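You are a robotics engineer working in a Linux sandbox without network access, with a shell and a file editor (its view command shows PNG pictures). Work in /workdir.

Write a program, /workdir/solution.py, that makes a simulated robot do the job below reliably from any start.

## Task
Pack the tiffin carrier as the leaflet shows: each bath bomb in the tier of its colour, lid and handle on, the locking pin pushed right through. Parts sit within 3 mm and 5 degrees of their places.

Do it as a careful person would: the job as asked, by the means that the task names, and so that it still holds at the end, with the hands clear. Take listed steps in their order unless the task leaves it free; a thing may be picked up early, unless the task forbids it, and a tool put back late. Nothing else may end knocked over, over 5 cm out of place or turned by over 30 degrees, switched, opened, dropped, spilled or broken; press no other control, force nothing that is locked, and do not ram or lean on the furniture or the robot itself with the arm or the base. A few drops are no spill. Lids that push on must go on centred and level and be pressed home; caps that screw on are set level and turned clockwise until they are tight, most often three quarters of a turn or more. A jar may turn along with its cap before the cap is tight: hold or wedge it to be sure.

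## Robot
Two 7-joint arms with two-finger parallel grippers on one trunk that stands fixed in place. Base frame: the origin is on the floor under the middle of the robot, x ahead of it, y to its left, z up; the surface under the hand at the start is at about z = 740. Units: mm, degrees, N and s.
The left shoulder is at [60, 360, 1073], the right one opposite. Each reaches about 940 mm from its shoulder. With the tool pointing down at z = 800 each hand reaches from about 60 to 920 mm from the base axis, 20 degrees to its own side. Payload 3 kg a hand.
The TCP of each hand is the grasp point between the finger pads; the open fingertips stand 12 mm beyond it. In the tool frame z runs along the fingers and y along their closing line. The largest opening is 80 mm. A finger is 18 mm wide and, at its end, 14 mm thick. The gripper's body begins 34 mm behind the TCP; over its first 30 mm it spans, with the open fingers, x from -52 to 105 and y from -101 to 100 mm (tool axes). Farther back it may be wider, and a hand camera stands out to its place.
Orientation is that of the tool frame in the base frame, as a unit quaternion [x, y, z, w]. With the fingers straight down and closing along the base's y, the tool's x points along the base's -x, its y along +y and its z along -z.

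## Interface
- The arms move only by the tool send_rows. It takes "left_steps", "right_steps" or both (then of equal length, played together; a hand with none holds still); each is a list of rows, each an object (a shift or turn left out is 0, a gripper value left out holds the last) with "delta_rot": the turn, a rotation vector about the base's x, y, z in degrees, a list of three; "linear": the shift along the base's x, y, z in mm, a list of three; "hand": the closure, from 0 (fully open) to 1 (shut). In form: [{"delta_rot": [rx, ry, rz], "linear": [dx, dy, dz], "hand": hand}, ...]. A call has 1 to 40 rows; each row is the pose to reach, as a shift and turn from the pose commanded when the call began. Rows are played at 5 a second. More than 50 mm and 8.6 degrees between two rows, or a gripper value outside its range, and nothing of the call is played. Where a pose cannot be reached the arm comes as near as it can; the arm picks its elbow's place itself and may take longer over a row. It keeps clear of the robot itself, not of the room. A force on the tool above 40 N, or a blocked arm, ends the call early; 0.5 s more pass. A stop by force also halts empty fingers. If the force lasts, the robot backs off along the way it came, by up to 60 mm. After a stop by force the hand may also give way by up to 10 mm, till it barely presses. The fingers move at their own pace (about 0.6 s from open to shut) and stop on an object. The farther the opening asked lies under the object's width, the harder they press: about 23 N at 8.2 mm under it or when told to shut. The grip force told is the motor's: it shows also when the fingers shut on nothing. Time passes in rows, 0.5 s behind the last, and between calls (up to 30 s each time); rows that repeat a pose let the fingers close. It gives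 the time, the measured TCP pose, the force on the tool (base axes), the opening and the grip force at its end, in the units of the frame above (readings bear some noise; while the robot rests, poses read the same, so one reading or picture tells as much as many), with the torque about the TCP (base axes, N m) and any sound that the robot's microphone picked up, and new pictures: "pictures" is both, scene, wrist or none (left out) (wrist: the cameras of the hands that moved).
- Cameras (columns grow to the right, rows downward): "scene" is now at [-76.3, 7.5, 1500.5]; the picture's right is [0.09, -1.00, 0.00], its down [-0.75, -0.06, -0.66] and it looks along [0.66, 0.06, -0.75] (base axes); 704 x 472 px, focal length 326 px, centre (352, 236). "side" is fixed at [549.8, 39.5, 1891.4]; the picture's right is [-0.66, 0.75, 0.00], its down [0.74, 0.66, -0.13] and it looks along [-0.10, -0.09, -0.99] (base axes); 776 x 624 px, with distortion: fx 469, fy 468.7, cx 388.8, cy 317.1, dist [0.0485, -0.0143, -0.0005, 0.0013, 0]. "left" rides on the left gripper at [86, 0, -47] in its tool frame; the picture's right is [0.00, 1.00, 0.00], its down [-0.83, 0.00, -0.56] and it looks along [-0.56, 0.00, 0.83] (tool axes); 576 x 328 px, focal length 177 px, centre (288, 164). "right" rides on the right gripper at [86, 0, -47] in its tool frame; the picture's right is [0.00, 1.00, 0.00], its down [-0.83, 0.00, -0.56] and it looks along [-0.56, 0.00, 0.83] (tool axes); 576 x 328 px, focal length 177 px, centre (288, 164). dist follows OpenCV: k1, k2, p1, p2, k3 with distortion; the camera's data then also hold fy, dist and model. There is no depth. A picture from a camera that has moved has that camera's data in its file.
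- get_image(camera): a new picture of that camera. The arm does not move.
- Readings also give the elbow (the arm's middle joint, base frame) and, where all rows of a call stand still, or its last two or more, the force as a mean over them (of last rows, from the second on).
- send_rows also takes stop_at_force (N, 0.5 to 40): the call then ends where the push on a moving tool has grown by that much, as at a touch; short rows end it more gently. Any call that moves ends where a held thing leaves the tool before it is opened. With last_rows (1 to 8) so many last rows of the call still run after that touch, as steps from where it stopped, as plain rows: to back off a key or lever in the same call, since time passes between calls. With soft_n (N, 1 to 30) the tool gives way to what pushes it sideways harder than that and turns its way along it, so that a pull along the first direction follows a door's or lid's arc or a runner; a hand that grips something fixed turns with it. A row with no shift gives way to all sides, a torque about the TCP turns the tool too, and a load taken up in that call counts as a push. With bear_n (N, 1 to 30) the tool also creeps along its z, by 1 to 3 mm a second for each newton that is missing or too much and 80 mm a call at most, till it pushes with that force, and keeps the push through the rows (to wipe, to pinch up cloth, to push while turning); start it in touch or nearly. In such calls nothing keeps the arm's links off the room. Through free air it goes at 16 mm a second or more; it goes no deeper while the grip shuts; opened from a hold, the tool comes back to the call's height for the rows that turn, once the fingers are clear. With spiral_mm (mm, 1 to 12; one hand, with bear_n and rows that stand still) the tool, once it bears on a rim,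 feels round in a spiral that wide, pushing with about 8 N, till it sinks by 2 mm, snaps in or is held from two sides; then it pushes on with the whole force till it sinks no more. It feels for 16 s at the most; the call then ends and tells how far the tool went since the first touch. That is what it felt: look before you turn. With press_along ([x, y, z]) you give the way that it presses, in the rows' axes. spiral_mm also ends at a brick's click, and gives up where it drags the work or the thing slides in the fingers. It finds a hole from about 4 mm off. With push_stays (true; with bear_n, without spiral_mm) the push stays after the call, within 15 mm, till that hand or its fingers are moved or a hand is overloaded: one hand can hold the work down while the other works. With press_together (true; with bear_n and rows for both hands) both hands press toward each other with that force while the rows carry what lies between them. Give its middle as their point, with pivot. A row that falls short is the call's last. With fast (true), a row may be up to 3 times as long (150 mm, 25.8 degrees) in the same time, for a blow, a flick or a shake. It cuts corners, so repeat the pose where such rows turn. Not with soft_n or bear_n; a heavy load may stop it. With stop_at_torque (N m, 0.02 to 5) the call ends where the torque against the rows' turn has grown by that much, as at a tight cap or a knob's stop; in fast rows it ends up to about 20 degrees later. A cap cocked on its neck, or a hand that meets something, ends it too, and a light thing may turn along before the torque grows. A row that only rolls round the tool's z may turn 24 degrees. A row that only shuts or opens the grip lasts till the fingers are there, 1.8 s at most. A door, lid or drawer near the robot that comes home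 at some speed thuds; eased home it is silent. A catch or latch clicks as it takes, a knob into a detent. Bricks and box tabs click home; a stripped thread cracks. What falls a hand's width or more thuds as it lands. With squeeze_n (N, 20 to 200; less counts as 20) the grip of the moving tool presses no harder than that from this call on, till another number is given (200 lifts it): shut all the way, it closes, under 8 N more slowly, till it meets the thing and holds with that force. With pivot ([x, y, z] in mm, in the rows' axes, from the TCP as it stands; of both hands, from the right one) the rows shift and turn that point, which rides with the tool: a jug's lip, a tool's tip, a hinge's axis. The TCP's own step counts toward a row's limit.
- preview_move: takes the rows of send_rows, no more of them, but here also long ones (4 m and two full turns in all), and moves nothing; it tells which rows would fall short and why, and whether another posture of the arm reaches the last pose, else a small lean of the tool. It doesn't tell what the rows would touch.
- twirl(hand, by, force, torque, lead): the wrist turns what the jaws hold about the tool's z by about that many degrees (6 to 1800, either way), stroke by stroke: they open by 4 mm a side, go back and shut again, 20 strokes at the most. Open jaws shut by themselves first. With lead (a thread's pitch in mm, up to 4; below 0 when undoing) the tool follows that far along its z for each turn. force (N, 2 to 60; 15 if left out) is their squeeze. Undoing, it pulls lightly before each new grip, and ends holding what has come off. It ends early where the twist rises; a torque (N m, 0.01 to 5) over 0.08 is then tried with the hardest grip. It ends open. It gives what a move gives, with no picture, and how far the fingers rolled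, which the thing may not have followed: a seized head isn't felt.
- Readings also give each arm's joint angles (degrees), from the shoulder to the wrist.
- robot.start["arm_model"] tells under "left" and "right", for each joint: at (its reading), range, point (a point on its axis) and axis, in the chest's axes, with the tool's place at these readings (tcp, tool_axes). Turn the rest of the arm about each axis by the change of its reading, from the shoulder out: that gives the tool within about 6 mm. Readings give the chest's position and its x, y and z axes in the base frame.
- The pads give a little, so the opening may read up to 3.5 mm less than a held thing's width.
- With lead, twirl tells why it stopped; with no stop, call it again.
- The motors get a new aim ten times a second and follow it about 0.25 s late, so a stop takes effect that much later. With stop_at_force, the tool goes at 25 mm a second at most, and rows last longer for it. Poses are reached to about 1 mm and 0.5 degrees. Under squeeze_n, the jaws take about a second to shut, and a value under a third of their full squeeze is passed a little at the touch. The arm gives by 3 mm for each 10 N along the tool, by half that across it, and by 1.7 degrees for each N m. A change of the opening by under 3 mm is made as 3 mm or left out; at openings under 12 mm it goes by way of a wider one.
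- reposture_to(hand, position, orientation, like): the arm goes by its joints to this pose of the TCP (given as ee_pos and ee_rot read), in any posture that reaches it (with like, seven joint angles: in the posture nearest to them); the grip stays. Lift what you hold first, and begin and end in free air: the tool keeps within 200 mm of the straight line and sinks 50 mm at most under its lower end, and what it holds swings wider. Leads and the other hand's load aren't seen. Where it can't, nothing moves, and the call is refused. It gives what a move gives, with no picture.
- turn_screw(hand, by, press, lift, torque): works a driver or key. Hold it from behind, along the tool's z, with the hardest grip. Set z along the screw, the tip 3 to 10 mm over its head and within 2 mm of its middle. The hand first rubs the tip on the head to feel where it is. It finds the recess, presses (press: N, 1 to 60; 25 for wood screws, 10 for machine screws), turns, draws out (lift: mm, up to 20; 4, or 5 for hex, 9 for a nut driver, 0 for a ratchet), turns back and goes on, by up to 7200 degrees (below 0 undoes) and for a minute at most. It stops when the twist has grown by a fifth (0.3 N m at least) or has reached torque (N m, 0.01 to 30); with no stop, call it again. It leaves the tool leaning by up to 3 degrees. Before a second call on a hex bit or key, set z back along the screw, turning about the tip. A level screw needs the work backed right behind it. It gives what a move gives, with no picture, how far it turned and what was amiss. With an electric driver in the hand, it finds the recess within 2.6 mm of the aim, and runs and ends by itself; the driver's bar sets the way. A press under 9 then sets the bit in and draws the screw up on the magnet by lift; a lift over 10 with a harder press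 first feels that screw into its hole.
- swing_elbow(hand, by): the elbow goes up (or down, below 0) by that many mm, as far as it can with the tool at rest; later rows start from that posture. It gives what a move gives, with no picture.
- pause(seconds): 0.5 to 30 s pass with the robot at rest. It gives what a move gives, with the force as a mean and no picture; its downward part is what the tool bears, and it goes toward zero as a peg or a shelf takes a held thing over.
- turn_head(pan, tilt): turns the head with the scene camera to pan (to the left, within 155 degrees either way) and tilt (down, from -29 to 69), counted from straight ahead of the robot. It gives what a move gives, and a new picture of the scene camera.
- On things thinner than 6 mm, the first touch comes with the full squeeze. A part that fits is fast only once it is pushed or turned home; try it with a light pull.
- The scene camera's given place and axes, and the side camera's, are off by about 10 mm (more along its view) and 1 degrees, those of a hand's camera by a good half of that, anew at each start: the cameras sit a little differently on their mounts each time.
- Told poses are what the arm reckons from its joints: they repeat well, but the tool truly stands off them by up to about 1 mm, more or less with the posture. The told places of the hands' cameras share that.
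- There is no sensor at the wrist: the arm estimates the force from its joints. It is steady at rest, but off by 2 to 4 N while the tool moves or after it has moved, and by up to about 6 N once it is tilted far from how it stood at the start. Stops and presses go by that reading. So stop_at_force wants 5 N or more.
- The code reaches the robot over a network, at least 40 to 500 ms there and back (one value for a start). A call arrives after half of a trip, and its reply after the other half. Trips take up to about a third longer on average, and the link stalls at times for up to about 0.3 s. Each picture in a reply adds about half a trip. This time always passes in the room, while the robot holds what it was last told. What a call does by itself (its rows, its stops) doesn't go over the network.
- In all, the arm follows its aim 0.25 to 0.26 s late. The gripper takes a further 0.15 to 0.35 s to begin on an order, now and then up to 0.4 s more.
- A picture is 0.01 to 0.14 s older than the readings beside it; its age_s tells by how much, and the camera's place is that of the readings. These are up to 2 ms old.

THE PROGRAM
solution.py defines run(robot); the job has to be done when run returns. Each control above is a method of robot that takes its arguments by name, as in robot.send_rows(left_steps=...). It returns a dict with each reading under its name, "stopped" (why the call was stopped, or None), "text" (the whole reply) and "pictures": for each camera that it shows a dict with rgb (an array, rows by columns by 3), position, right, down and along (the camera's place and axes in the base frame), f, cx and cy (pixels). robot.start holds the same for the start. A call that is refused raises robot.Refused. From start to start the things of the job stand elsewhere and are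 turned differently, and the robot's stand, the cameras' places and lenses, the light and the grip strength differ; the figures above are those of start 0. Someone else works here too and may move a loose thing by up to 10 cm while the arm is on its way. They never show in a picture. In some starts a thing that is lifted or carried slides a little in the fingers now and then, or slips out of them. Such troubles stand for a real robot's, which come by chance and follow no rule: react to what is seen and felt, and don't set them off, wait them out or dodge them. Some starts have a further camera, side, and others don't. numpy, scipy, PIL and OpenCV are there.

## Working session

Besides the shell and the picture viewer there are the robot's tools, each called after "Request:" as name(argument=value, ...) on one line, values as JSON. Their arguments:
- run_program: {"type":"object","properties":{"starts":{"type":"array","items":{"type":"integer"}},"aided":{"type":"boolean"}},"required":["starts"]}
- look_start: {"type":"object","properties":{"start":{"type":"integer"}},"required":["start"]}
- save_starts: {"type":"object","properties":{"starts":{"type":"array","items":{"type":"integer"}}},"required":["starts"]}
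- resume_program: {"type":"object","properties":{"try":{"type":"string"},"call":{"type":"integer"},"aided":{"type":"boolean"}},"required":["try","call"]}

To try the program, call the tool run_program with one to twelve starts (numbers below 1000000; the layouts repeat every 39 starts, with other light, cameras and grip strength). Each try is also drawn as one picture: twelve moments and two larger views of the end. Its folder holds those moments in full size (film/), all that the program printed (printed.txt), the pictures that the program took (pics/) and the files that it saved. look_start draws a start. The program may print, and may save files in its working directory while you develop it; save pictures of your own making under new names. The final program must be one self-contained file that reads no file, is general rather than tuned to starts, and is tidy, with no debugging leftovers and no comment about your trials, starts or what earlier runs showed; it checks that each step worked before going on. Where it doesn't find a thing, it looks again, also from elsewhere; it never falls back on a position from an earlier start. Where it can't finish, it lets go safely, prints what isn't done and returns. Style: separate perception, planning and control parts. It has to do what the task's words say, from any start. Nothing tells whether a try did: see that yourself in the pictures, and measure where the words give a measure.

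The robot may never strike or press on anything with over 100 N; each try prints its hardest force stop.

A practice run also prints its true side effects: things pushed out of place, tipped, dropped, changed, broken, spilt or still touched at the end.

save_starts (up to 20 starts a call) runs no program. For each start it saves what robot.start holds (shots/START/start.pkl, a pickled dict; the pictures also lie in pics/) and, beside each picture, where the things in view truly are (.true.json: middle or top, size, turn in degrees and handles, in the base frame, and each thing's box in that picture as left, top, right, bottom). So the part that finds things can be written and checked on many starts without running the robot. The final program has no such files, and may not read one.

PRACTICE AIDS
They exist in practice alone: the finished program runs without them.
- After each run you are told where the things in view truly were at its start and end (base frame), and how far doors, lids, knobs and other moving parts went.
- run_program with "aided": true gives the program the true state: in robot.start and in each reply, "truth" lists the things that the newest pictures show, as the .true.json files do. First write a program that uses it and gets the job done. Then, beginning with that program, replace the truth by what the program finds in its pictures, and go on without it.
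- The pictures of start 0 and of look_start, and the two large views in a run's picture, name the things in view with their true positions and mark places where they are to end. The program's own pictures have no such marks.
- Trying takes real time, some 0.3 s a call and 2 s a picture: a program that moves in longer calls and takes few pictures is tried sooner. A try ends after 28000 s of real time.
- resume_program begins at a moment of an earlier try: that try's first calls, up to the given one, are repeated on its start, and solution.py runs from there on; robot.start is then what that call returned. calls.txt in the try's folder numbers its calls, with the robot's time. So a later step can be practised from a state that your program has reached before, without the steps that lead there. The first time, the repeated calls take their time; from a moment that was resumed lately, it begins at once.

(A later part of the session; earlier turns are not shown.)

```bash
cd /workdir && cat src/g_job.py
```

```text
# ======================================================================================
# The job
# ======================================================================================

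GUARD = 8.0  # the force at which a move near other things ends
MOVED = 12.0  # a thing that is this far from where it was expected calls for a new plan
TIGHT = 4.0  # the same for a part in or on another
CAUGHT = 4.5  # a guided part that stays this far behind the hand has caught on something
DELIVERIES = 4  # after so many with one grasp, a part is laid down and taken anew
ATTEMPTS = 20  # for each step
STRETCH = 14  # after so many rows of a route the grip and the posture are checked
SAG = 12.0  # an elbow that has sunk this far is swung up again
TWISTED = 70.0  # an arm that has drifted this far from its planned posture is parked and set anew


class Packer:
    """Works through the steps, and decides each move from what was last seen and felt."""

    def __init__(self, robot):
        self.rig, self.scene = Rig(robot), Scene()
        self.planner, self.steps = Planner(self.rig, self.scene), leaflet_steps(self.scene)
        self.grasp = None  # by which the part in hand was taken
        self.failed_grasps = []
        self.deliveries = 0  # begun with that grasp
        self.attempts = Counter()
        self.astray = {}  # things that aren't where they were, each with the point around which to seek it

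    # ---- Moving about

    def go(self, hand, tool):
        """Takes the hand to a pose. Gives False if there is no free way."""
        rig, legs = self.rig, self.planner.route(hand, tool)
        if not legs:
            return False
        for stretch in (poses[first:first + STRETCH] for poses in legs for first in range(0, len(poses), STRETCH)):
            arrived, stopped = rig.follow(hand, stretch), rig.reading["stopped"]
            self.check_hold()
            if (sag := self.planner.twist(hand)[1]) > SAG:
                rig.raise_elbow(hand, sag)
            if not arrived:
                self.planner.kinematics[hand].doubtful.append(tool)
                raise Trouble(f"the {hand} arm didn't get there: {stopped or 'it fell short'}")
        rig.trim(hand, tool)
        return True

    def parked(self, hand):
        return self.rig.miss(hand, parking(hand))[0] < 10

    def park(self, hand):
        """Takes the hand up and aside, where its arm has room to untwist."""
        if (self.parked(hand) or self.go(hand, parking(hand))) and self.planner.twist(hand)[0] > TWISTED / 2:
            self.rig.reposture(hand, self.planner.posture(hand, parking(hand)))

    def visit(self, hand, tool):
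        """Like go, with the other arm out of the way, and if need be by way of the hand's parking place."""
        self.park(other(hand))
        if self.planner.twist(hand)[0] < TWISTED * (1.5 if self.scene.held() else 1) and self.go(hand, tool):
            return True
        self.park(hand)
        return self.go(hand, tool)

    def placed(self, thing):
        return thing.placed(self.rig.tools)

    # ---- Looking

    def pictures(self, lookouts):
        """Yields a picture from each lookout that can be reached."""
        for hand, tool in lookouts:
            if self.visit(hand, tool):
                yield self.rig.view(hand)

    def survey(self):
        """Looks over the table with both hands, finds all things and learns how the cameras sit."""
        scene = self.scene
        for hand in HANDS:
            self.park(hand)
        views = list(self.pictures(self.planner.lookouts(None)))
        plain = [part for part in (*scene.tiers, *scene.bombs, scene.lid) if scene.find(views, part, least=0.15)]
        scene.fit(views, plain, (6, 4, 2.5, 2), calibrate=True)
        for part in scene.parts:
            if not scene.find(views, part):
                self.astray[part] = self.placed(part)[:3, 3] if part.known else None
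        scene.find(views, scene.rest)
        scene.find_leaflet(views)
        for hand in reversed(HANDS):
            views += self.pictures(self.planner.close_ups(hand))
        scene.fit(views, [part for part in scene.parts if part not in self.astray], (4, 2.5, 1.5), calibrate=True)

    def seek(self, thing):
        """Looks for a thing from one place after another, till two pictures agree on it or one shows it in a tier."""
        scene, around, views = self.scene, self.astray[thing], []
        for view in self.pictures(self.planner.lookouts(around)):
            views.append(view)
            if (any(scene.find_in_tier(view, thing, tier) for tier in scene.empty_tiers(view) if thing in scene.bombs)
                    or len(views) > 1 and scene.find(views[-6:], thing, around if len(views) < 5 else None)):
                del self.astray[thing]
                return
        raise Trouble(f"the {thing} is nowhere to be seen")

    def lose(self, thing, why="isn't where it was"):
        """Notes that a thing has to be sought on the table."""
        last = self.placed(thing)
        self.astray[thing] = np.r_[last[:2, 3], TABLE]
        if thing.parent is not None:
            thing.parent, thing.pose = None, pose(self.astray[thing]) @ spin(Z, bearing(last[:, 0])) @ thing.stances[0]
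        raise Trouble(f"the {thing} {why}")

    def check_hold(self):
        load = self.scene.held()
        if load and not self.rig.holds(load.parent, self.grasp.width):
            self.lose(load, "has left the fingers")

    def measure(self, views, thing):
        """Measures a thing. If it isn't where it was, it is sought close by; farther off, one picture isn't trusted."""
        scene, lowest = self.scene, thing.lineage[-2]
        share, length = scene.track(views, thing)
        if share >= SEEN or (length < LEAST_OUTLINE and thing.parent is not None):
            return
        if thing.parent in HANDS:
            if not scene.find_in_hand(views, thing) and share < FAINT:
                raise Trouble(f"the {thing} can't be made out in the hand")
            return
        spot = self.placed(lowest)[:3, 3]
        found = scene.find(views[-1:], lowest, spot, least=max(SEEN, share + 0.1))
        if norm(self.placed(lowest)[:3, 3] - spot) > MOVED or (not found and share < FAINT):
            self.lose(lowest)

    def check_neighbours(self, view):
        """Finds or notes the parts on the table that the picture doesn't show where they were."""
        for part in self.scene.parts:
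            if part.known and part.parent is None and part not in self.astray:
                share, length = self.scene.support([view], part, 3)
                if length > 40 and share < SEEN / 2:
                    self.astray[part] = self.placed(part)[:3, 3]

    def check_bomb(self, view, thing):
        """If the thing is a filled tier on the table, makes sure that the bath bomb is still inside."""
        for bomb in self.scene.bombs:
            if bomb.parent is thing and thing.parent is None and not self.scene.find_in_tier(view, bomb, thing):
                self.lose(bomb, "isn't in its tier")

    # ---- Taking

    def approach(self, step, part, hand, grasp):
        """Brings the open fingers around a part, and corrects their way by sight."""
        rig, expected, views = self.rig, self.placed(part), []
        standoff = backed_off(expected @ grasp.tool)
        rig.grip(hand, grasp.opening)
        if not self.visit(hand, standoff):
            self.failed_grasps.append(grasp)
            raise Trouble(f"there is no free way to the {part}")
        for distance in (30, LAST_STRETCH if grasp.spread else 0):
            views.append(rig.view(hand))
            self.measure(views, part.parent or part)
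            if len(views) == 1:
                self.check_neighbours(views[0])
                self.check_bomb(views[0], part.parent or part)
            if offset(part, self.placed(part), expected) > (TIGHT if part.parent else MOVED) or self.due() is not step:
                raise Trouble(f"the {part} has moved")
            if not rig.slide(hand, backed_off(self.placed(part) @ grasp.tool, distance), GUARD):
                self.failed_grasps.append(grasp)
                rig.slide(hand, standoff)
                raise Trouble(f"the hand met something on its way to the {part}")
        if grasp.spread:
            rig.grip(hand, grasp.spread)
            rig.slide(hand, rig.aims[hand] @ shift(z=LAST_STRETCH), GUARD)

    def pick(self, step):
        rig, choice = self.rig, self.planner.taking(step, self.failed_grasps)
        if choice is None:
            self.lose(step.part.lineage[-2], "can't be taken as it seems to lie")
        part, hand, grasp = choice
        self.approach(step, part, hand, grasp)
        rig.grip(hand, 0)
        if not rig.holds(hand, grasp.width):
            self.failed_grasps.append(grasp)
            rig.grip(hand, grasp.opening)
            rig.slide(hand, backed_off(rig.aims[hand]))
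            raise Trouble(f"the fingers missed the {part}")
        on_target = part.parent is self.scene.frame
        shortfall = (inv(rig.tools[hand]) @ self.placed(part) @ grasp.tool)[2, 3]
        self.grasp, self.deliveries, part.parent = grasp, 0, hand
        part.pose = part.gripped = shift(z=shortfall) @ inv(grasp.tool)
        if on_target:
            self.withdraw(step)
        else:
            rig.slide(hand, shift(z=LIFT) @ rig.aims[hand])
        self.check_hold()
        self.measure([rig.view(hand)], part)

    # ---- Placing

    def watch(self, step, way):
        """Posts the free hand where its camera makes out the held part, if there is such a place."""
        mate = other(step.part.parent)
        for post in itertools.islice(self.planner.watch_posts(step, way), 3):
            if self.go(mate, post):
                view = self.rig.view(mate)
                self.check_hold()
                share, length = self.scene.support([view], step.part, 5)
                if share > SEEN and length > LEAST_OUTLINE:
                    return

    def compare(self, step, stroke=None):
        """Measures the held part and its target in the hand's picture, and in the other hand's if that is watching.

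        After a guided stroke the target can't be far: the part may at most have dragged it along."""
        self.check_hold()
        part, hand = step.part, step.part.parent
        views = [self.rig.view(camera) for camera in (other(hand), hand) if not self.parked(camera)]
        if step.target and stroke is None:
            self.measure(views, step.target)
        elif step.target:
            self.scene.track(views, step.target, stroke * (1, 1, 0))
        if step.target not in self.scene.tiers:  # a bath bomb has no outline against its own tier
            self.measure(views, part)
        if step.target and len(views) > 1:
            self.scene.fit(views, [step.target, part], (2.5, 1.5))
            if self.scene.support(views[:1], part)[0] >= SEEN:
                part.gripped = part.pose

    def align(self, step, stop):
        """Brings the part, which is still free, to a stop of its way."""
        part, hand, rig = step.part, step.part.parent, self.rig
        for leeway in (1, 1, 1.2, 1.5, 2, 2):
            self.compare(step)
            goal = self.planner.goal(step, stop)
            miss = offset(part, self.placed(part), goal)
            if miss < step.tolerance * leeway:
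                return
            rig.aims[hand] = rig.tools[hand]
            if miss > MOVED or not rig.slide(hand, goal @ inv(part.pose), GUARD):
                break
        raise Trouble(f"the {part} isn't over its place")

    def insert(self, step, way):
        """Takes the held part along its way, till it is on its seat or has slipped from the fingers toward it."""
        part, hand, rig, goal = step.part, step.part.parent, self.rig, partial(self.planner.goal, step)
        self.align(step, way[0])
        for stop in way[1:step.free]:
            rig.slide(hand, goal(stop) @ inv(part.pose), GUARD)
            self.align(step, stop)
        start, tool = goal(way[step.free - 1])[:3, 3], rig.aims[hand]
        strokes = [goal(stop)[:3, 3] - start for stop in way[step.free:]]
        forward = unit(strokes[-1])
        strokes[-1] += step.press * forward
        for stop, stroke, before in zip(way[step.free:], strokes, [0] + strokes):
            rig.slide(hand, pose(stroke) @ tool, GUARD)
            if not rig.holds(hand, self.grasp.width):
                return
            self.compare(step, stroke - before)
            if (goal(stop) - self.placed(part))[:3, 3] @ forward > CAUGHT:
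                raise Trouble(f"the {part} is caught")

    def withdraw(self, step):
        """Draws the held part straight back out of its target."""
        hand = step.part.parent
        self.rig.slide(hand, pose(self.planner.way_out(step)) @ self.rig.aims[hand], 2 * GUARD)

    def let_go(self, step, seat):
        part, hand, rig = step.part, step.part.parent, self.rig
        rig.release(hand, self.grasp.release)
        tool = rig.aims[hand]
        if step.target in self.scene.tiers:  # there is so little room that the bomb or the tier may come along
            rig.slide(hand, backed_off(tool, 12))
            if rig.grip(hand, 40) > 44:
                rig.grip(hand, 0)
                part.pose = part.gripped = inv(self.grasp.tool) @ shift(z=-step.drop)
                raise Trouble(f"the {part} stayed in the fingers")
        part.parent, part.pose = step.target, seat
        rig.slide(hand, backed_off(tool))

    def inspect(self, step, hand):
        """Looks whether a part that was let go sits on its seat; in doubt also from other sides."""
        part, scene, seat, views = step.part, self.scene, step.part.pose, []
        lookouts = self.planner.side_views(hand, self.placed(part))
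        for view in itertools.chain([self.rig.view(hand)], self.pictures(lookouts)):
            views.append(view)
            part.pose = seat
            (self.measure if len(views) > 1 else scene.track)(views, step.target)
            seen = scene.find_in_tier(view, part, step.target) if part in scene.bombs else scene.track(views, part)[0] >= FAINT
            if seen and seated(step):
                part.pose = part.pose if part in scene.bombs else seat
                return
        if not seen:
            self.lose(part)

    def deliver(self, step):
        """Takes the held part to its seat, or else to a lay-by on the table; with no step, to any lay-by."""
        part, choice = self.scene.held(), self.planner.putting(step, self.grasp)
        aim, way = choice or self.planner.putting(None, self.grasp) or (None, None)
        hand = part.parent
        if not (way and self.visit(hand, self.planner.goal(aim, way[0]) @ inv(part.pose))):
            raise Trouble(f"there is no way to put the {part} down")
        if aim.marks and (part is self.scene.pin or self.deliveries > 1):
            self.watch(aim, way)
        try:
            self.insert(aim, way)
        except Trouble:
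            if self.scene.held():
                self.withdraw(aim)
            raise
        self.let_go(aim, shift(z=-aim.drop) @ (aim.ways[0] if part is self.scene.pin and not aim.target else way)[-1])
        if aim.target:
            self.inspect(aim, hand)
        else:
            self.measure([self.rig.view(hand)], part)

    # ---- The whole

    def settled(self, step):
        """Whether to leave a step be. A bath bomb that won't come to its tier's middle is left inside as it is."""
        part, target = step[:2]
        return seated(step) or (part in self.scene.bombs and part.parent is target
                                and (target.parent is not None or self.attempts[part] > ATTEMPTS / 2))

    def due(self):
        return next((step for step in self.steps if not self.settled(step)), None)

    def advance(self, step):
        load = self.scene.held()
        sought = [thing for thing in self.astray if not load or thing is step.target]
        if sought:
            self.seek(sought[0])
        elif load:
            self.deliveries += 1
            self.deliver(step if load in (step.part, step.target) and self.deliveries <= DELIVERIES else None)
        else:
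            self.pick(step)

    def work(self):
        self.survey()
        while (step := self.due()) and self.attempts[step.part] < ATTEMPTS:
            try:
                self.advance(step)
            except Trouble as trouble:
                print(f"Trying anew: {trouble}.")
            self.attempts[step.part] += 1

    def finish(self):
        """Sets down what is still held, and takes both hands clear."""
        for _ in range(3):
            with suppress(Trouble):
                if self.scene.held():
                    self.deliver(None)
                for hand in HANDS:
                    self.park(hand)


def run(robot):
    packer = Packer(robot)
    try:
        packer.work()
    except Trouble as trouble:
        print(f"Giving up: {trouble}.")
    packer.finish()
    for step in itertools.filterfalse(seated, packer.steps):
        print(f"Not done: the {step.part} isn't in its place.")
```

```bash
cd /workdir && cat dev/tail.py dev/build.py dev/ed.py dev/show.py dev/lg.sh dev/x3.py dev/t_plan.py
```

```text
# ---------------- development instrumentation ----------------
import time as _time, traceback as _tb, pickle as _pk, base64 as _b64, functools as _ft
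np.set_printoptions(suppress=True, linewidth=200, precision=1)
_LOG = open("log.txt", "w"); _N = {"calls": 0, "pics": 0}; _P = []; _VIEWS = []
def _log(*a): _print(f"[{_N['calls']}]", *a, file=_LOG, flush=True)
class _Count:
    def __init__(s, r): s._r = r; s.start = r.start; s.Refused = r.Refused
    def __getattr__(s, n):
        f = getattr(s._r, n)
        def g(**k):
            _N["calls"] += 1; out = f(**k)
            if n == "get_image": _N["pics"] += 1
            if out.get("stopped"): _log("  STOPPED", n, out["stopped"][:90])
            if out.get("truth"): _N["truth"] = out["truth"]
            m = [l for l in out.get("text", "").splitlines() if "sound" in l.lower() or "heard" in l.lower()]
            if m: _log("  SOUND", m)
            return out
        return g
def _wrap(cls, name, before=None, after=None):
    f = getattr(cls, name)
    @_ft.wraps(f)
    def g(self, *a, **k):
        if before: before(self, *a, **k)
        t = _time.process_time(); r = f(self, *a, **k)
        if after: after(self, r, _time.process_time() - t, *a, **k)
        return r
    setattr(cls, name, g)
def _rel(t):
    p = _P[0]
    if t.parent in HANDS: return f"{t}@{t.parent} slip {difference(t.pose @ p.grasp.tool, np.eye(4))}"
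    return f"{t}@{t.parent} {t.pose[:3,3]} yaw {bearing(t.pose[:,0]):.1f} tilt {angle_between(t.pose[:3,2],Z):.1f}"
def _state(p):
    return dict(things={t.name: (str(t.parent), t.pose) for t in p.scene.things}, eyes={h: (e.correction, e.table_hues) for h, e in p.rig.eyes.items()},
                grasp=p.grasp and tuple(p.grasp), model=p.rig.arm_model, calls=_N["calls"], chest=(p.rig.reading["chest position"], p.rig.reading["chest axes"]))
def _save(p): _pk.dump(_state(p), open(f"state{_N['calls']}.pkl", "wb"))
def _restore(p, st):
    by = {t.name: t for t in p.scene.things}; by.update({"None": None, "left": "left", "right": "right"})
    for n, (par, po) in st["things"].items(): by[n].parent, by[n].pose, by[n].gripped = by[par], po, po
    for h, (c, hu) in st["eyes"].items(): p.rig.eyes[h].correction, p.rig.eyes[h].table_hues = c, hu
    p.grasp = st["grasp"] and Grasp(*st["grasp"]); _N["calls"] = st["calls"]
def _truths():
    t = _N.get("truth") or []
    if isinstance(t, dict): t = t.get("things", list(t.values()))
    return {x["name"].replace("tiffin ", ""): x for x in t}
def _err(t):
    x = _truths().get(t.name)
    if not x or not t.known: return ""
    P = _P[0].placed(t); c = carry(P, (t.corners.min(0) + t.corners.max(0)) / 2)
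    return f" ERR {c - x['centre']}" + ("" if t.twins is ROUND else f" {wrap(bearing(P[:, 0]) - x['yaw'], 180):.1f}") + (f" T{x['tilt']}" if x["tilt"] else "")
_LAST = {}
def _view_after(s, v, t, hand):
    v.index = _N["pics"]; _VIEWS.append(dict(index=v.index, hand=hand, tools=dict(v.tools), openings=v.openings, calls=_N["calls"], before=_state(_P[0]), truth=_truths()))
    by = {x.name: x for x in _P[0].scene.things}
    for n, x in _truths().items():
        th = by.get(n); now = np.array([*x["centre"], x["yaw"], x["tilt"]])
        if th is None or th.holder is not None or th.parent is not None: _LAST.pop(n, None); continue
        if n in _LAST and (norm(now[:3] - _LAST[n][:3]) > 4 or abs(wrap(now[3] - _LAST[n][3])) > 4):
            _log("  TRUEMOVE", n, _LAST[n], "->", now, "tool", v.tools[hand][:3, 3]); _N.setdefault("moves", []).append(f"{_N['calls']}:{n}:{norm(now[:3] - _LAST[n][:3]):.0f}")
        _LAST[n] = now
def _measure_after(s, r, t, views, x):
    _log("    pic", [v.index for v in views], f"{_rel(x)} sup %.2f/%d" % s.scene.support(views, x) + _err(x))
    for v in views: _VIEWS[v.index - 1]["after"] = _state(s)
def _slide_after(s, r, t, hand, target, guard=None):
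    if guard: _log("    slide", r, "miss", difference(target, s.tools[hand]), "F", np.array(s.reading[hand + "_contact_force"]))
def _note(s, r, t, views, x, *a, **k): _VIEWS[(views[-1] if isinstance(views, list) else views).index - 1]["after"] = _state(_P[0])
_wrap(Rig, "view", after=_view_after)
_wrap(Rig, "slide", after=_slide_after)
_wrap(Rig, "grip", after=lambda s, r, t, h, o: _log("    grip", h, round(o, 1), "->", r, s.reading[h + "_grasp_force"]))
_wrap(Rig, "reposture", after=lambda s, r, t, h, j: _log("    reposture", h, s.joints(h)))
_wrap(Packer, "measure", after=_measure_after)
_wrap(Packer, "go", after=lambda s, r, t, h, tool: _log("  go" if r else "  NOROUTE", h, tool[:3, 3].round(), f"{t:.1f}s", s.rig.miss(h, tool), s.rig.joints(h).round().astype(int), "dq", np.abs(s.rig.joints(h) - s.planner.posture(h, tool)).max().round()))
_wrap(Packer, "advance", before=lambda s, st: (_save(s), _pk.dump(_VIEWS, open("views.pkl", "wb")), _log("ADVANCE", st.part, st.part.parent, list(s.astray))), after=lambda s, r, t, st: _log(f"  cpu {t:.0f}s", *([seated(st), _err(st.part)] if st.part.parent is st.target else [])))
_wrap(Packer, "align", before=lambda s, st, stop, *a: _log("  align", stop[:3, 3]), after=lambda s, r, t, st, stop, *a: _log("    left", difference(s.planner.goal(st, stop), s.placed(st.part))))
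_wrap(Packer, "compare", after=lambda s, r, t, st, drag=None: st.target and (np.ndim(drag) or st.part is s.scene.pin) and _log("    at", (inv(s.placed(st.target)) @ s.placed(st.part))[:3, 3], _err(st.target), *([_rel(st.part), _err(st.part)] if st.part is s.scene.pin else [])))
_wrap(Packer, "lose", before=lambda s, t, *a: _log("  LOSE", t, _truths().get(t.name)))
_wrap(Scene, "find_in_hand", after=lambda s, r, t, v, p: _log("    FIND_IN_HAND", p, r))
_wrap(Scene, "find", after=lambda s, r, t, v, x, *a, **k: _N.get("surveyed") and _log("    FIND", [w.index for w in v], x, r, _err(x)))
_wrap(Scene, "find_in_tier", after=lambda s, r, t, v, x, tier: (_note(s, r, t, v, x), _log("    in_tier", v.index, tier, r, x.pose[:2, 3], _err(x))))
_wrap(Scene, "track", after=lambda s, r, t, v, x, *a: isinstance(x.parent, Thing) and (_note(s, r, t, v, x), _log("    track", [w.index for w in v], _rel(x), "sup %.2f/%d" % s.support(v, x), _err(x))))
_wrap(Packer, "survey", after=lambda s, r, t: (_N.update(surveyed=1), _log(f"survey {t:.0f}s", *[difference(e.correction, np.eye(4)) for e in s.rig.eyes.values()], *["\n   " + _rel(x) for x in s.scene.known()])))
_init = Trouble.__init__
def _ti(s, *a): _init(s, *a); _log("  TROUBLE", *a); _N.setdefault("troubles", []).append(f"{_N['calls']}:{a[0].replace('the ','').replace('bath ','')[:44]}")
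Trouble.__init__ = _ti
import builtins; _print = builtins.print
def print(*a): _log("  PRINT", *a) if not str(a[0]).startswith("Trying") else None
def run(robot):
    st = _pk.loads(_b64.b64decode(RESUME)) if RESUME else None
    r = _Count(robot)
    if st: r.start = dict(robot.start, arm_model=st["model"])
    if st and "left_ee_pos" not in r.start: r.start.update(robot.pause(seconds=0.5))
    p = Packer(r); _P.append(p)
    if st: _restore(p, st); p.survey = lambda: None; _N["surveyed"] = 1
    try:
        try: (experiment if "experiment" in globals() else Packer.work)(p)
        except Trouble: pass
        p.finish()
    except Exception: _log(_tb.format_exc()); _print("EXC", _tb.format_exc().splitlines()[-1][:150])
    _pk.dump(_VIEWS, open("views.pkl", "wb")); _save(p)
    _print("calls", _N["calls"], "pics", _N["pics"], "undone", [s.part for s in p.steps if not seated(s)][:3], "troubles", _N.get("troubles", [])[:8], "moves", _N.get("moves", [])[:5])
_wrap(Planner, "route", after=lambda s, r, t, h, e: r and _log("    route", h, s.rig.tools[h][:3, 3].round(), *[l[-1][:3, 3].round() for l in r], [len(l) for l in r], f"{t:.0f}s"))
_wrap(Rig, "raise_elbow", after=lambda s, r, t, h, by: _log("    elbow", h, round(by), np.array(_P[0].planner.twist(h)), s.joints(h).round().astype(int)))
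import sys,glob,base64,pickle
# build.py final | dev [state.pkl] [experiment.py]
s="".join(open(f).read() for f in sorted(glob.glob('/workdir/src/[a-z]_*.py')))
if sys.argv[1]=='dev':
    r=''
    for a in sys.argv[2:]:
        if a.endswith('.pkl'): r=base64.b64encode(open(a,'rb').read()).decode()
    s+=f"\nRESUME={r!r}\n"+open('/workdir/dev/tail.py').read()
    for a in sys.argv[2:]:
        if a.endswith('.py'): s+=open(a).read()
compile(s,'solution.py','exec'); open('/workdir/solution.py','w').write(s); print(len(s.splitlines()),'lines')
def sub(f,a,b):
    f='/workdir/'+f if '/' in f else __import__('glob').glob(f'/workdir/src/{f}*.py')[0]
    s=open(f).read(); assert s.count(a)==1,(f,a,s.count(a)); open(f,'w').write(s.replace(a,b))
def cut(name, a, b, new=''):
    f=__import__('glob').glob(f'/workdir/src/{name}*.py')[0]; s=open(f).read(); i=s.index(a); j=s.index(b,i) if b else len(s); open(f,'w').write(s[:i]+new+s[j:])
# show.py run index[:thing,thing] ... [opts sc=2 cols=3 when=after full=1 raw=1]
exec(open('/workdir/dev/common.py').read())
def restore(sc,eyes,st):
    by={t.name:t for t in sc.things}; by.update({'None':None,'left':'left','right':'right'})
    for n,(par,po) in st['things'].items(): by[n].parent,by[n].pose,by[n].gripped=by[par],po,po
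    for h,(c,hu) in st['eyes'].items(): eyes[h].correction,eyes[h].table_hues=c,hu
    return by
def load(run,i,when='after',sc=None,eyes=None):
    RR=pickle.load(open(f'runs/{run}/views.pkl','rb')); R=RR[i-1]
    fs=sorted((f for f in glob.glob(f'runs/{run}/pics/*.png') if re.search('left|right',f) and '/000_' not in f),key=lambda f:int(f.split('/')[-1].split('_')[0])); f=fs[i-1-len(RR)]
    if sc is None:
        sc=Scene(); eyes={h:Eye() for h in HANDS}; restore(sc,eyes,R.get(when,R['before']))
    j=json.load(open(f.replace('.png','.json'))); j['rgb']=np.array(Image.open(f).convert('RGB'))
    return View(j,eyes[R['hand']],R['hand'],R['tools'],R['openings']),sc,eyes
def named(sc,n): return [t for t in sc.things if all(w in t.name for w in n.split('_'))][0]
if __name__=='__main__' and 'show' in sys.argv[0]:
    o=dict(a.split('=') for a in sys.argv[2:] if '=' in a); ims=[]
    for a in sys.argv[2:]:
        if '=' in a: continue
        i,*n=a.split(':'); v,sc,_=load(sys.argv[1],int(i),o.get('when','after'))
        th=[named(sc,x) for x in n[0].split(',')] if n else sc.known()
        if 'raw' in o: th=[]
        im=overlay(v,sc,th,sc=float(o.get('sc',2)),full=not n or 'full' in o,gain=float(o.get('gain',1.3)))
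        if 'box' in o: im=im.crop([float(x)*float(o.get('sc',2)) for x in o['box'].split(',')])
        ImageDraw.Draw(im).text((2,2),i,fill=(255,255,0)); ims.append(im)
    sheet(ims,int(o.get('cols',3)))
#!/bin/bash
# lg.sh run from to : compact log
awk -v a=$2 -v b=$3 '{n=$1; gsub(/[][]/,"",n); if (n+0>=a && n+0<=b) print}' runs/$1/log.txt | sed -E 's/  +/ /g; s/bath //g; s/\[ /[/g; s/ \]/]/g; s/ [0-9.]+s / /; s/@None//g; s/ tilt 0.0//g; s/-0\. /0 /g; s/0\. /0 /g' | grep -v "${4:-slide True}" | cut -c1-${5:-190}
def experiment(p):
    """Lets each filled tier go at the height of the uprights' tops, to see how such a fall ends."""
    rig, sc = p.rig, p.scene
    p.survey()
    variant = {404: (0, 0, 0, 0), 489: (0, 0, 0, 0), 353: (105, -105, 70, -35), 402: (70, -70, 35, 105), 405: (20, -70, 70, 0)}
    asides = variant[min(variant, key=lambda x: abs(x - _truths()["frame"]["centre"][0]) + (x == 404) * abs(_truths()["frame"]["centre"][1] - 64) + (x == 405) * abs(_truths()["frame"]["centre"][1] + 39) + (x == 402) * abs(_truths()["frame"]["centre"][1] + 52))]
    out = []
    for k, aside in enumerate(asides):
        first, step = p.steps[2 * k], p.steps[2 * k + 1]; tier, bomb = step.part, first.part
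        p.due = lambda: first if not seated(first) else step
        for _ in range(10):
            if tier.parent in HANDS and p.planner.putting(step, p.grasp) and p.planner.putting(step, p.grasp)[0] is step: break
            with suppress(Trouble): p.advance(p.due())
        if tier.parent not in HANDS: continue
        hand = tier.parent; aim, way = p.planner.putting(step, p.grasp)
        stop = shift(0, aside * np.sign(way[0][1, 3]), 195.2) @ pose(rotation=way[0][:3, :3])
        try:
            if not p.visit(hand, p.planner.goal(aim, stop) @ inv(tier.pose)): _log("no visit")
            p.align(aim, stop)
        except Trouble: pass
        rig.grip(hand, 7); rig.robot.pause(seconds=1); rig.grip(hand, 60); rig.view(hand)
        tier.parent, tier.pose = sc.frame, way[-1]
        first_pic = _N["pics"] + 1
        views = list(itertools.islice(p.pictures(p.planner.lookouts(sc.frame.pose[:3, 3])), 4))
        T = _truths(); t, b = T.get(tier.name), T.get(bomb.name)
        rel = lambda x: x and (carry(inv(sc.frame.pose), x["centre"]).round().astype(int).tolist(), x["tilt"])
        out.append((aside, first_pic, rel(t), rel(b))); _log("DROPPED", tier, aside, first_pic, t, b)
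        if t and norm(rel(t)[0][:2]) > 15:
            tier.parent, tier.pose = None, shift(t["centre"][0], t["centre"][1], t["centre"][2] - 19)
    _print(out)
    p.finish = lambda: None
exec(open('/workdir/dev/common.py').read())
class R: pass
def from_truth(sc,s,flip=0):
    T=truth(s)
    for t in sc.things:
        tr=T.get(t.name)
        if tr is None: continue
        yaw=tr['yaw']+(180 if t is sc.pin else 0); rot=spin(Z,yaw)
        if t is sc.handle and tr['tilt']>45: rot=rot@spin(Z,180*flip)@spin(X,92.5)
        if t is sc.pin: rot=rot@spin(Y,tr['tilt'])
        mid=(t.corners.min(0)+t.corners.max(0))/2
        t.pose=pose(np.array(tr['centre'])-carry(rot,mid))@rot
        if not t.perches: t.pose[2,3]=TABLE
        else: t.pose[2,3]+=max(0,TABLE-carry(t.pose,t.corners)[:,2].min())
def setup(s,flip=0):
    r=R(); r.start=pickle.load(open(f'shots/{s}/start.pkl','rb')); rig=Rig(r); sc=Scene(); from_truth(sc,s,flip); return rig,sc,Planner(rig,sc)
def short(t): return t.name[0]+t.name.split()[-1][:3]
def put(rig,pl,h,t,op=None):
    rig.reading=dict(rig.reading); rig.reading[h+'_ee_pos']=t[:3,3]; rig.reading[h+'_ee_rot']=Rotation.from_matrix(t[:3,:3]).as_quat(); rig.reading[h+'_joint angles']=pl.posture(h,t)
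    if op is not None: rig.reading[h+'_grip_width']=op
def plan_all(rig,sc,pl,only=None):
    o=[]
    for st in leaflet_steps(sc):
        t0=time.time(); tag=''
        if only is None or only(st):
          for k in range(3):
            for h in HANDS: put(rig,pl,h,parking(h),60)
            c=pl.taking(st,[])
            if not c: tag+=' **NONE**'; break
            part,h,g=c; t=part.placed(rig.tools)@g.tool; put(rig,pl,h,parking(h),g.opening)
            if not pl.route(h,backed_off(t)): tag+=' **NOROUTE0**'
            put(rig,pl,h,shift(z=LIFT)@t,g.width)
            part.parent,part.pose=h,inv(g.tool); d=pl.putting(st,g)
            if not d: tag+=' **NOPUT**'; break
            end=pl.goal(d[0],d[1][0])@g.tool; legs=pl.route(h,end)
            if not legs: tag+=' **NOROUTE**'
            else:
                P=[p for l in legs for p in l]; hs=np.array([carry(p@part.pose,part.corners)[:,2].min()-TABLE for p in P]); gap=pl.room(h).gap(hand_solids(g.width)+[Solid('',carry(part.pose,part.corners))],max(legs,key=len))
                if hs.max()>max(90,hs[-1]+25) or gap<12: tag+=f' h{hs.max():.0f}/g{gap:.0f}'
            put(rig,pl,h,end)
            if part is sc.pin and d[0] is st:
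                w=pl.watch_post(*d)
                if w is None: tag+=' **NOWATCH**'
                else:
                    tag+=f' w{abs((w@CAMERA)[:3,2]@end[:3,1]):.1f}/{norm((w@CAMERA)[:3,3]-carry(part.placed(rig.tools),X*90)):.0f}'
                    if not pl.route(other(h),w): tag+='**NOWROUTE**'
            part.parent,part.pose=d[0].target,shift(z=-d[0].drop)@d[1][-1]
            if d[0] is st: tag+=f' {h[0]}{g.cost:.0f}'*int('via' in tag or g.cost>3.5); break
            tag+=f' via({short(part)},{h[0]}{g.cost:.0f})'
        dt=time.time()-t0
        if tag or dt>20: o.append(short(st.part)+tag+(f" {dt:.0f}s" if dt>20 else ''))
        st.part.parent,st.part.pose=st.target,shift(z=-st.drop)@st.ways[0][-1]
    return ' | '.join(o)
def disturb(sc,rng,t):
    others=KDTree(np.vstack([carry(x.pose,x.cloud)[::5,:2] for x in sc.known() if x is not t]))
    for _ in range(100):
        a=rng.uniform(0,6.28); d=rng.uniform(50,100); P=shift(d*np.cos(a),d*np.sin(a))@t.pose@spin(Z,rng.uniform(-20,20))
        if t.perches: P=shift(*P[:2,3],TABLE)@spin(Z,bearing(P[:,0]))@t.stances[0]
        if others.query(carry(P,t.cloud)[::5,:2])[0].min()>15 and P[0,3]>290: t.pose=P; return
if 't_plan' in sys.argv[0]:
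  for a in sys.argv[1:]:
    if 'r' in a:
        n=int(a[1:]); rng=np.random.default_rng(n); rig,sc,pl=setup(n%39); t=sc.frame if n%3==0 else sc.parts[rng.integers(12)]; disturb(sc,rng,t)
        r=plan_all(rig,sc,pl,lambda st: t in st[:2] or t is sc.frame)
        if r: print(a,t,t.placed(rig.tools)[:2,3].round() if t is sc.frame else '',r,flush=True)
    else:
        r=plan_all(*setup(int(a.strip('f')),'f' in a))
        if r: print(a,r,flush=True)
```

```bash
cd /workdir && grep -l "left the fingers" runs/*/log.txt | head -40; grep -h -B1 "left the fingers" runs/0[23]*/log.txt | grep LOSE | cut -c1-230; ls runs | grep -c start; cat dev/common.py
```

```text
runs/027_start4/log.txt
runs/027_start6/log.txt
runs/027_start7/log.txt
runs/028_start11/log.txt
runs/028_start37/log.txt
runs/030_start37/log.txt
runs/030_start8/log.txt
runs/031_start11/log.txt
runs/031_start15/log.txt
runs/031_start17/log.txt
runs/031_start18/log.txt
runs/031_start21/log.txt
runs/031_start23/log.txt
runs/036_start17/log.txt
[179]   LOSE pink bath bomb {'name': 'pink bath bomb', 'centre': [314.0, -46.0, 751.0], 'size': [49.0, 49.0, 22.0], 'yaw': -1.0, 'tilt': 0, 'foot_top_z': [740.0, 762.0]}
[211]   LOSE pink bath bomb {'name': 'pink bath bomb', 'centre': [518.0, 55.0, 751.0], 'size': [49.0, 49.0, 22.0], 'yaw': 119.0, 'tilt': 0, 'foot_top_z': [740.0, 762.0]}
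[217]   LOSE pink tier {'name': 'pink tier', 'centre': [457.0, -74.0, 759.0], 'size': [108.0, 88.0, 38.0], 'yaw': 141.0, 'tilt': 0, 'foot_top_z': [740.0, 778.0]}
[271]   LOSE blue bath bomb {'name': 'blue bath bomb', 'centre': [318.0, 359.0, 758.0], 'size': [49.0, 49.0, 22.0], 'yaw': -7.0, 'tilt': 0, 'foot_top_z': [747.0, 769.0]}
[101]   LOSE green bath bomb {'name': 'green bath bomb', 'centre': [479.0, 185.0, 752.0], 'size': [49.0, 49.0, 22.0], 'yaw': 155.0, 'tilt': 2, 'foot_top_z': [740.0, 764.0]}
[177]   LOSE pink bath bomb {'name': 'pink bath bomb', 'centre': [311.0, 92.0, 759.0], 'size': [49.0, 49.0, 22.0], 'yaw': 116.0, 'tilt': 161, 'foot_top_z': [740.0, 778.0]}
[433]   LOSE blue tier {'name': 'blue tier', 'centre': [666.0, 278.0, 759.0], 'size': [108.0, 88.0, 38.0], 'yaw': 179.0, 'tilt': 0, 'foot_top_z': [740.0, 778.0]}
[85]   LOSE green tier {'name': 'green tier', 'centre': [715.0, 371.0, 759.0], 'size': [108.0, 88.0, 38.0], 'yaw': -35.0, 'tilt': 0, 'foot_top_z': [740.0, 778.0]}
[443]   LOSE handle {'name': 'tiffin handle', 'centre': [743.0, -257.0, 786.0], 'size': [106.0, 21.0, 76.0], 'yaw': -122.0, 'tilt': 109, 'foot_top_z': [726.0, 845.0]}
[512]   LOSE locking pin {'name': 'locking pin', 'centre': [515.0, -150.0, 745.0], 'size': [139.0, 14.0, 14.0], 'yaw': -28.0, 'tilt': 52, 'foot_top_z': [732.0, 758.0]}
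[208]   LOSE yellow bath bomb {'name': 'yellow bath bomb', 'centre': [300.0, -217.0, 751.0], 'size': [49.0, 49.0, 22.0], 'yaw': -133.0, 'tilt': 0, 'foot_top_z': [740.0, 762.0]}
[313]   LOSE pink tier {'name': 'pink tier', 'centre': [571.0, 182.0, 759.0], 'size': [108.0, 88.0, 38.0], 'yaw': -63.0, 'tilt': 0, 'foot_top_z': [740.0, 778.0]}
[477]   LOSE blue bath bomb {'name': 'blue bath bomb', 'centre': [389.0, 375.0, 758.0], 'size': [49.0, 49.0, 22.0], 'yaw': 65.0, 'tilt': 0, 'foot_top_z': [747.0, 769.0]}
[668]   LOSE locking pin {'name': 'locking pin', 'centre': [424.0, -77.0, 751.0], 'size': [139.0, 14.0, 14.0], 'yaw': -39.0, 'tilt': 9, 'foot_top_z': [741.0, 762.0]}
[232]   LOSE blue bath bomb {'name': 'blue bath bomb', 'centre': [347.0, 289.0, 758.0], 'size': [49.0, 49.0, 22.0], 'yaw': -17.0, 'tilt': 0, 'foot_top_z': [747.0, 769.0]}
[289]   LOSE pink bath bomb {'name': 'pink bath bomb', 'centre': [392.0, -123.0, 751.0], 'size': [49.0, 49.0, 22.0], 'yaw': -102.0, 'tilt': 0, 'foot_top_z': [740.0, 762.0]}
[345]   LOSE pink bath bomb {'name': 'pink bath bomb', 'centre': [395.0, -1.0, 751.0], 'size': [49.0, 49.0, 22.0], 'yaw': -135.0, 'tilt': 0, 'foot_top_z': [740.0, 762.0]}
[394]   LOSE pink bath bomb {'name': 'pink bath bomb', 'centre': [633.0, 109.0, 758.0], 'size': [49.0, 49.0, 22.0], 'yaw': -134.0, 'tilt': 0, 'foot_top_z': [747.0, 769.0]}
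[665]   LOSE locking pin {'name': 'locking pin', 'centre': [333.0, -32.0, 745.0], 'size': [139.0, 14.0, 14.0], 'yaw': -9.0, 'tilt': 29, 'foot_top_z': [732.0, 758.0]}
[114]   LOSE green bath bomb {'name': 'green bath bomb', 'centre': [623.0, 362.0, 751.0], 'size': [49.0, 49.0, 22.0], 'yaw': -170.0, 'tilt': 0, 'foot_top_z': [740.0, 762.0]}
[302]   LOSE blue bath bomb {'name': 'blue bath bomb', 'centre': [507.0, 320.0, 758.0], 'size': [49.0, 49.0, 22.0], 'yaw': -127.0, 'tilt': 0, 'foot_top_z': [747.0, 769.0]}
[229]   LOSE blue bath bomb {'name': 'blue bath bomb', 'centre': [458.0, -218.0, 751.0], 'size': [49.0, 49.0, 22.0], 'yaw': -53.0, 'tilt': 0, 'foot_top_z': [740.0, 762.0]}
[167]   LOSE green tier {'name': 'green tier', 'centre': [488.0, 135.0, 789.0], 'size': [108.0, 88.0, 38.0], 'yaw': -142.0, 'tilt': 89, 'foot_top_z': [743.0, 836.0]}
84
import sys,glob,json,pickle,time,os,re
os.environ.setdefault('OMP_NUM_THREADS','1'); os.environ.setdefault('OPENBLAS_NUM_THREADS','1')
for f in sorted(glob.glob('/workdir/src/[a-f]_*.py')): exec(compile(open(f).read(),f,'exec'))
from PIL import Image, ImageDraw
cv2.setNumThreads(1)
np.set_printoptions(suppress=True,linewidth=200,precision=2)
MOUNT0=pose((85.8,0,-47.7),np.array([[0,1,0],[-0.8263,0,-0.5632],[-0.5632,0,0.8263]]).T)
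def LV(f,eyes,opening=80):
    j=json.load(open(f.replace('.png','.json'))); j['rgb']=np.array(Image.open(f).convert('RGB')); h='left' if 'left' in f else 'right'
    v=View(j,eyes[h],h,{},{h:opening}); v.tools[h]=v.told@inv(MOUNT0); v.name=f; return v
def truth(s):
    T={}
    for f in glob.glob(f'/workdir/shots/{s%39}/pics/*.true.json'):
        for t in json.load(open(f))['things']: T[t['name'].replace('tiffin ','')]=t
    return T
def summary(thing,placed):
    c=carry(placed,(thing.corners.min(0)+thing.corners.max(0))/2); return c,bearing(placed[:,0]),angle_between(placed[:3,2],Z)
def overlay(v,scene,things,sc=3,pad=12,gain=1.4,full=False):
    cs=[Contour(v,t,scene.known()) for t in things if t.known]; cs=[c for c in cs if len(c)]
    im=cv2.resize(np.clip(v.rgb*gain,0,255).astype(np.uint8),None,fx=sc,fy=sc,interpolation=cv2.INTER_CUBIC); A=[]
    for c in cs:
        px=v.project(carry(v.place(c.thing),c.local)); o,w=c.measure(2); A.append(px)
        for p,oo,ww in zip(px,o,w): cv2.circle(im,tuple(((p+.5)*sc-.5).round().astype(int)),1 if sc>1.6 else 0,(0,255,255) if ww>.25 and abs(oo)<1.3 else (255,0,0),-1)
    if A and not full:
        A=np.vstack(A); a=np.maximum((A.min(0)-pad)*sc,0).astype(int); b=((A.max(0)+pad)*sc).astype(int); im=im[a[1]:b[1],a[0]:b[0]]
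    return Image.fromarray(im).rotate(180)
def sheet(ims,cols,out='/workdir/dev/m0.png'):
    rows=[ims[i:i+cols] for i in range(0,len(ims),cols)]
    W=Image.new('RGB',(max(sum(i.width+4 for i in r) for r in rows),sum(max(i.height for i in r)+4 for r in rows))); y=0
    for r in rows:
        x=0
        for i in r: W.paste(i,(x,y)); x+=i.width+4
        y+=max(i.height for i in r)+4
    W.save(out)
```

```bash
cd /workdir && for r in 039_start54 039_start62 039_start75; do grep DROPPED runs/$r/log.txt | cut -c1-420; done; cat dev/t_slip.py
```

```text
[126] DROPPED green tier 70 32 {'name': 'green tier', 'centre': [409.0, -67.0, 789.0], 'size': [108.0, 88.0, 38.0], 'yaw': -14.0, 'tilt': 90, 'foot_top_z': [737.0, 841.0]} {'name': 'green bath bomb', 'centre': [114.0, 654.0, 25.0], 'size': [49.0, 49.0, 22.0], 'yaw': 90.0, 'tilt': 90, 'foot_top_z': [-2.0, 51.0]}
[189] DROPPED yellow tier -70 47 {'name': 'yellow tier', 'centre': [291.0, -38.0, 759.0], 'size': [108.0, 88.0, 38.0], 'yaw': -50.0, 'tilt': 0, 'foot_top_z': [740.0, 778.0]} {'name': 'yellow bath bomb', 'centre': [275.0, -50.0, 771.0], 'size': [49.0, 49.0, 22.0], 'yaw': 129.0, 'tilt': 90, 'foot_top_z': [737.0, 805.0]}
[136] DROPPED green tier 20 33 {'name': 'green tier', 'centre': [425.0, -40.0, 769.0], 'size': [108.0, 88.0, 38.0], 'yaw': -97.0, 'tilt': 0, 'foot_top_z': [750.0, 788.0]} {'name': 'green bath bomb', 'centre': [426.0, -41.0, 768.0], 'size': [49.0, 49.0, 22.0], 'yaw': 162.0, 'tilt': 0, 'foot_top_z': [757.0, 779.0]}
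[225] DROPPED yellow tier -70 55 {'name': 'yellow tier', 'centre': [331.0, -27.0, 765.0], 'size': [108.0, 88.0, 38.0], 'yaw': 83.0, 'tilt': 9, 'foot_top_z': [738.0, 791.0]} {'name': 'yellow bath bomb', 'centre': [315.0, -22.0, 761.0], 'size': [49.0, 49.0, 22.0], 'yaw': -140.0, 'tilt': 9, 'foot_top_z': [745.0, 777.0]}
[310] DROPPED pink tier 70 76 {'name': 'pink tier', 'centre': [574.0, -60.0, 759.0], 'size': [108.0, 88.0, 38.0], 'yaw': 78.0, 'tilt': 0, 'foot_top_z': [740.0, 778.0]} {'name': 'pink bath bomb', 'centre': [590.0, -63.0, 758.0], 'size': [49.0, 49.0, 22.0], 'yaw': 137.0, 'tilt': 0, 'foot_top_z': [747.0, 769.0]}
[140] DROPPED green tier 105 39 {'name': 'green tier', 'centre': [409.0, -118.0, 759.0], 'size': [108.0, 88.0, 38.0], 'yaw': -148.0, 'tilt': 0, 'foot_top_z': [740.0, 778.0]} {'name': 'green bath bomb', 'centre': [403.0, -120.0, 758.0], 'size': [49.0, 49.0, 22.0], 'yaw': 137.0, 'tilt': 0, 'foot_top_z': [747.0, 769.0]}
[223] DROPPED yellow tier -105 59 {'name': 'yellow tier', 'centre': [410.0, -118.0, 793.0], 'size': [108.0, 88.0, 38.0], 'yaw': 33.0, 'tilt': 0, 'foot_top_z': [774.0, 812.0]} {'name': 'yellow bath bomb', 'centre': [411.0, -117.0, 792.0], 'size': [49.0, 49.0, 22.0], 'yaw': -124.0, 'tilt': 0, 'foot_top_z': [781.0, 803.0]}
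[286] DROPPED pink tier 70 75 {'name': 'pink tier', 'centre': [314.0, 32.0, 765.0], 'size': [108.0, 88.0, 38.0], 'yaw': -148.0, 'tilt': 9, 'foot_top_z': [738.0, 791.0]} {'name': 'pink bath bomb', 'centre': [307.0, 45.0, 761.0], 'size': [49.0, 49.0, 22.0], 'yaw': -27.0, 'tilt': 9, 'foot_top_z': [745.0, 777.0]}
import sys,re,glob,numpy as np
for d in sys.argv[1:]:
    last={}; ev=[]
    try: L=open(d+'/log.txt').read().splitlines()
    except: continue
    for l in L:
        m=re.search(r'^\[(\d+)\].* pic \[[\d, ]+\] ([\w ]+)@(left|right) slip \[([^\]]*)\]',l)
        if 'grip' in l and ' 0 ->' in l: last={}
        if m:
            v=np.array(m[4].split(),float); n=m[2].replace('bath ','').split()[-1]; p=last.get(n,np.zeros(6))
            if norm:=np.linalg.norm((v-p)[:3])>3: ev.append(f"{m[1]}:{n}{(v-p)[[0,2,4]].round().astype(int).tolist()}".replace(' ',''))
            last[n]=v
        m=re.search(r'^\[(\d+)\].*TROUBLE the ([\w ]+) has left',l)
        if m: ev.append(f"{m[1]}:DROP-{m[2].split()[-1]}")
    print(d.split('/')[-1].replace('_start','_'),' '.join(ev[:12]))
```

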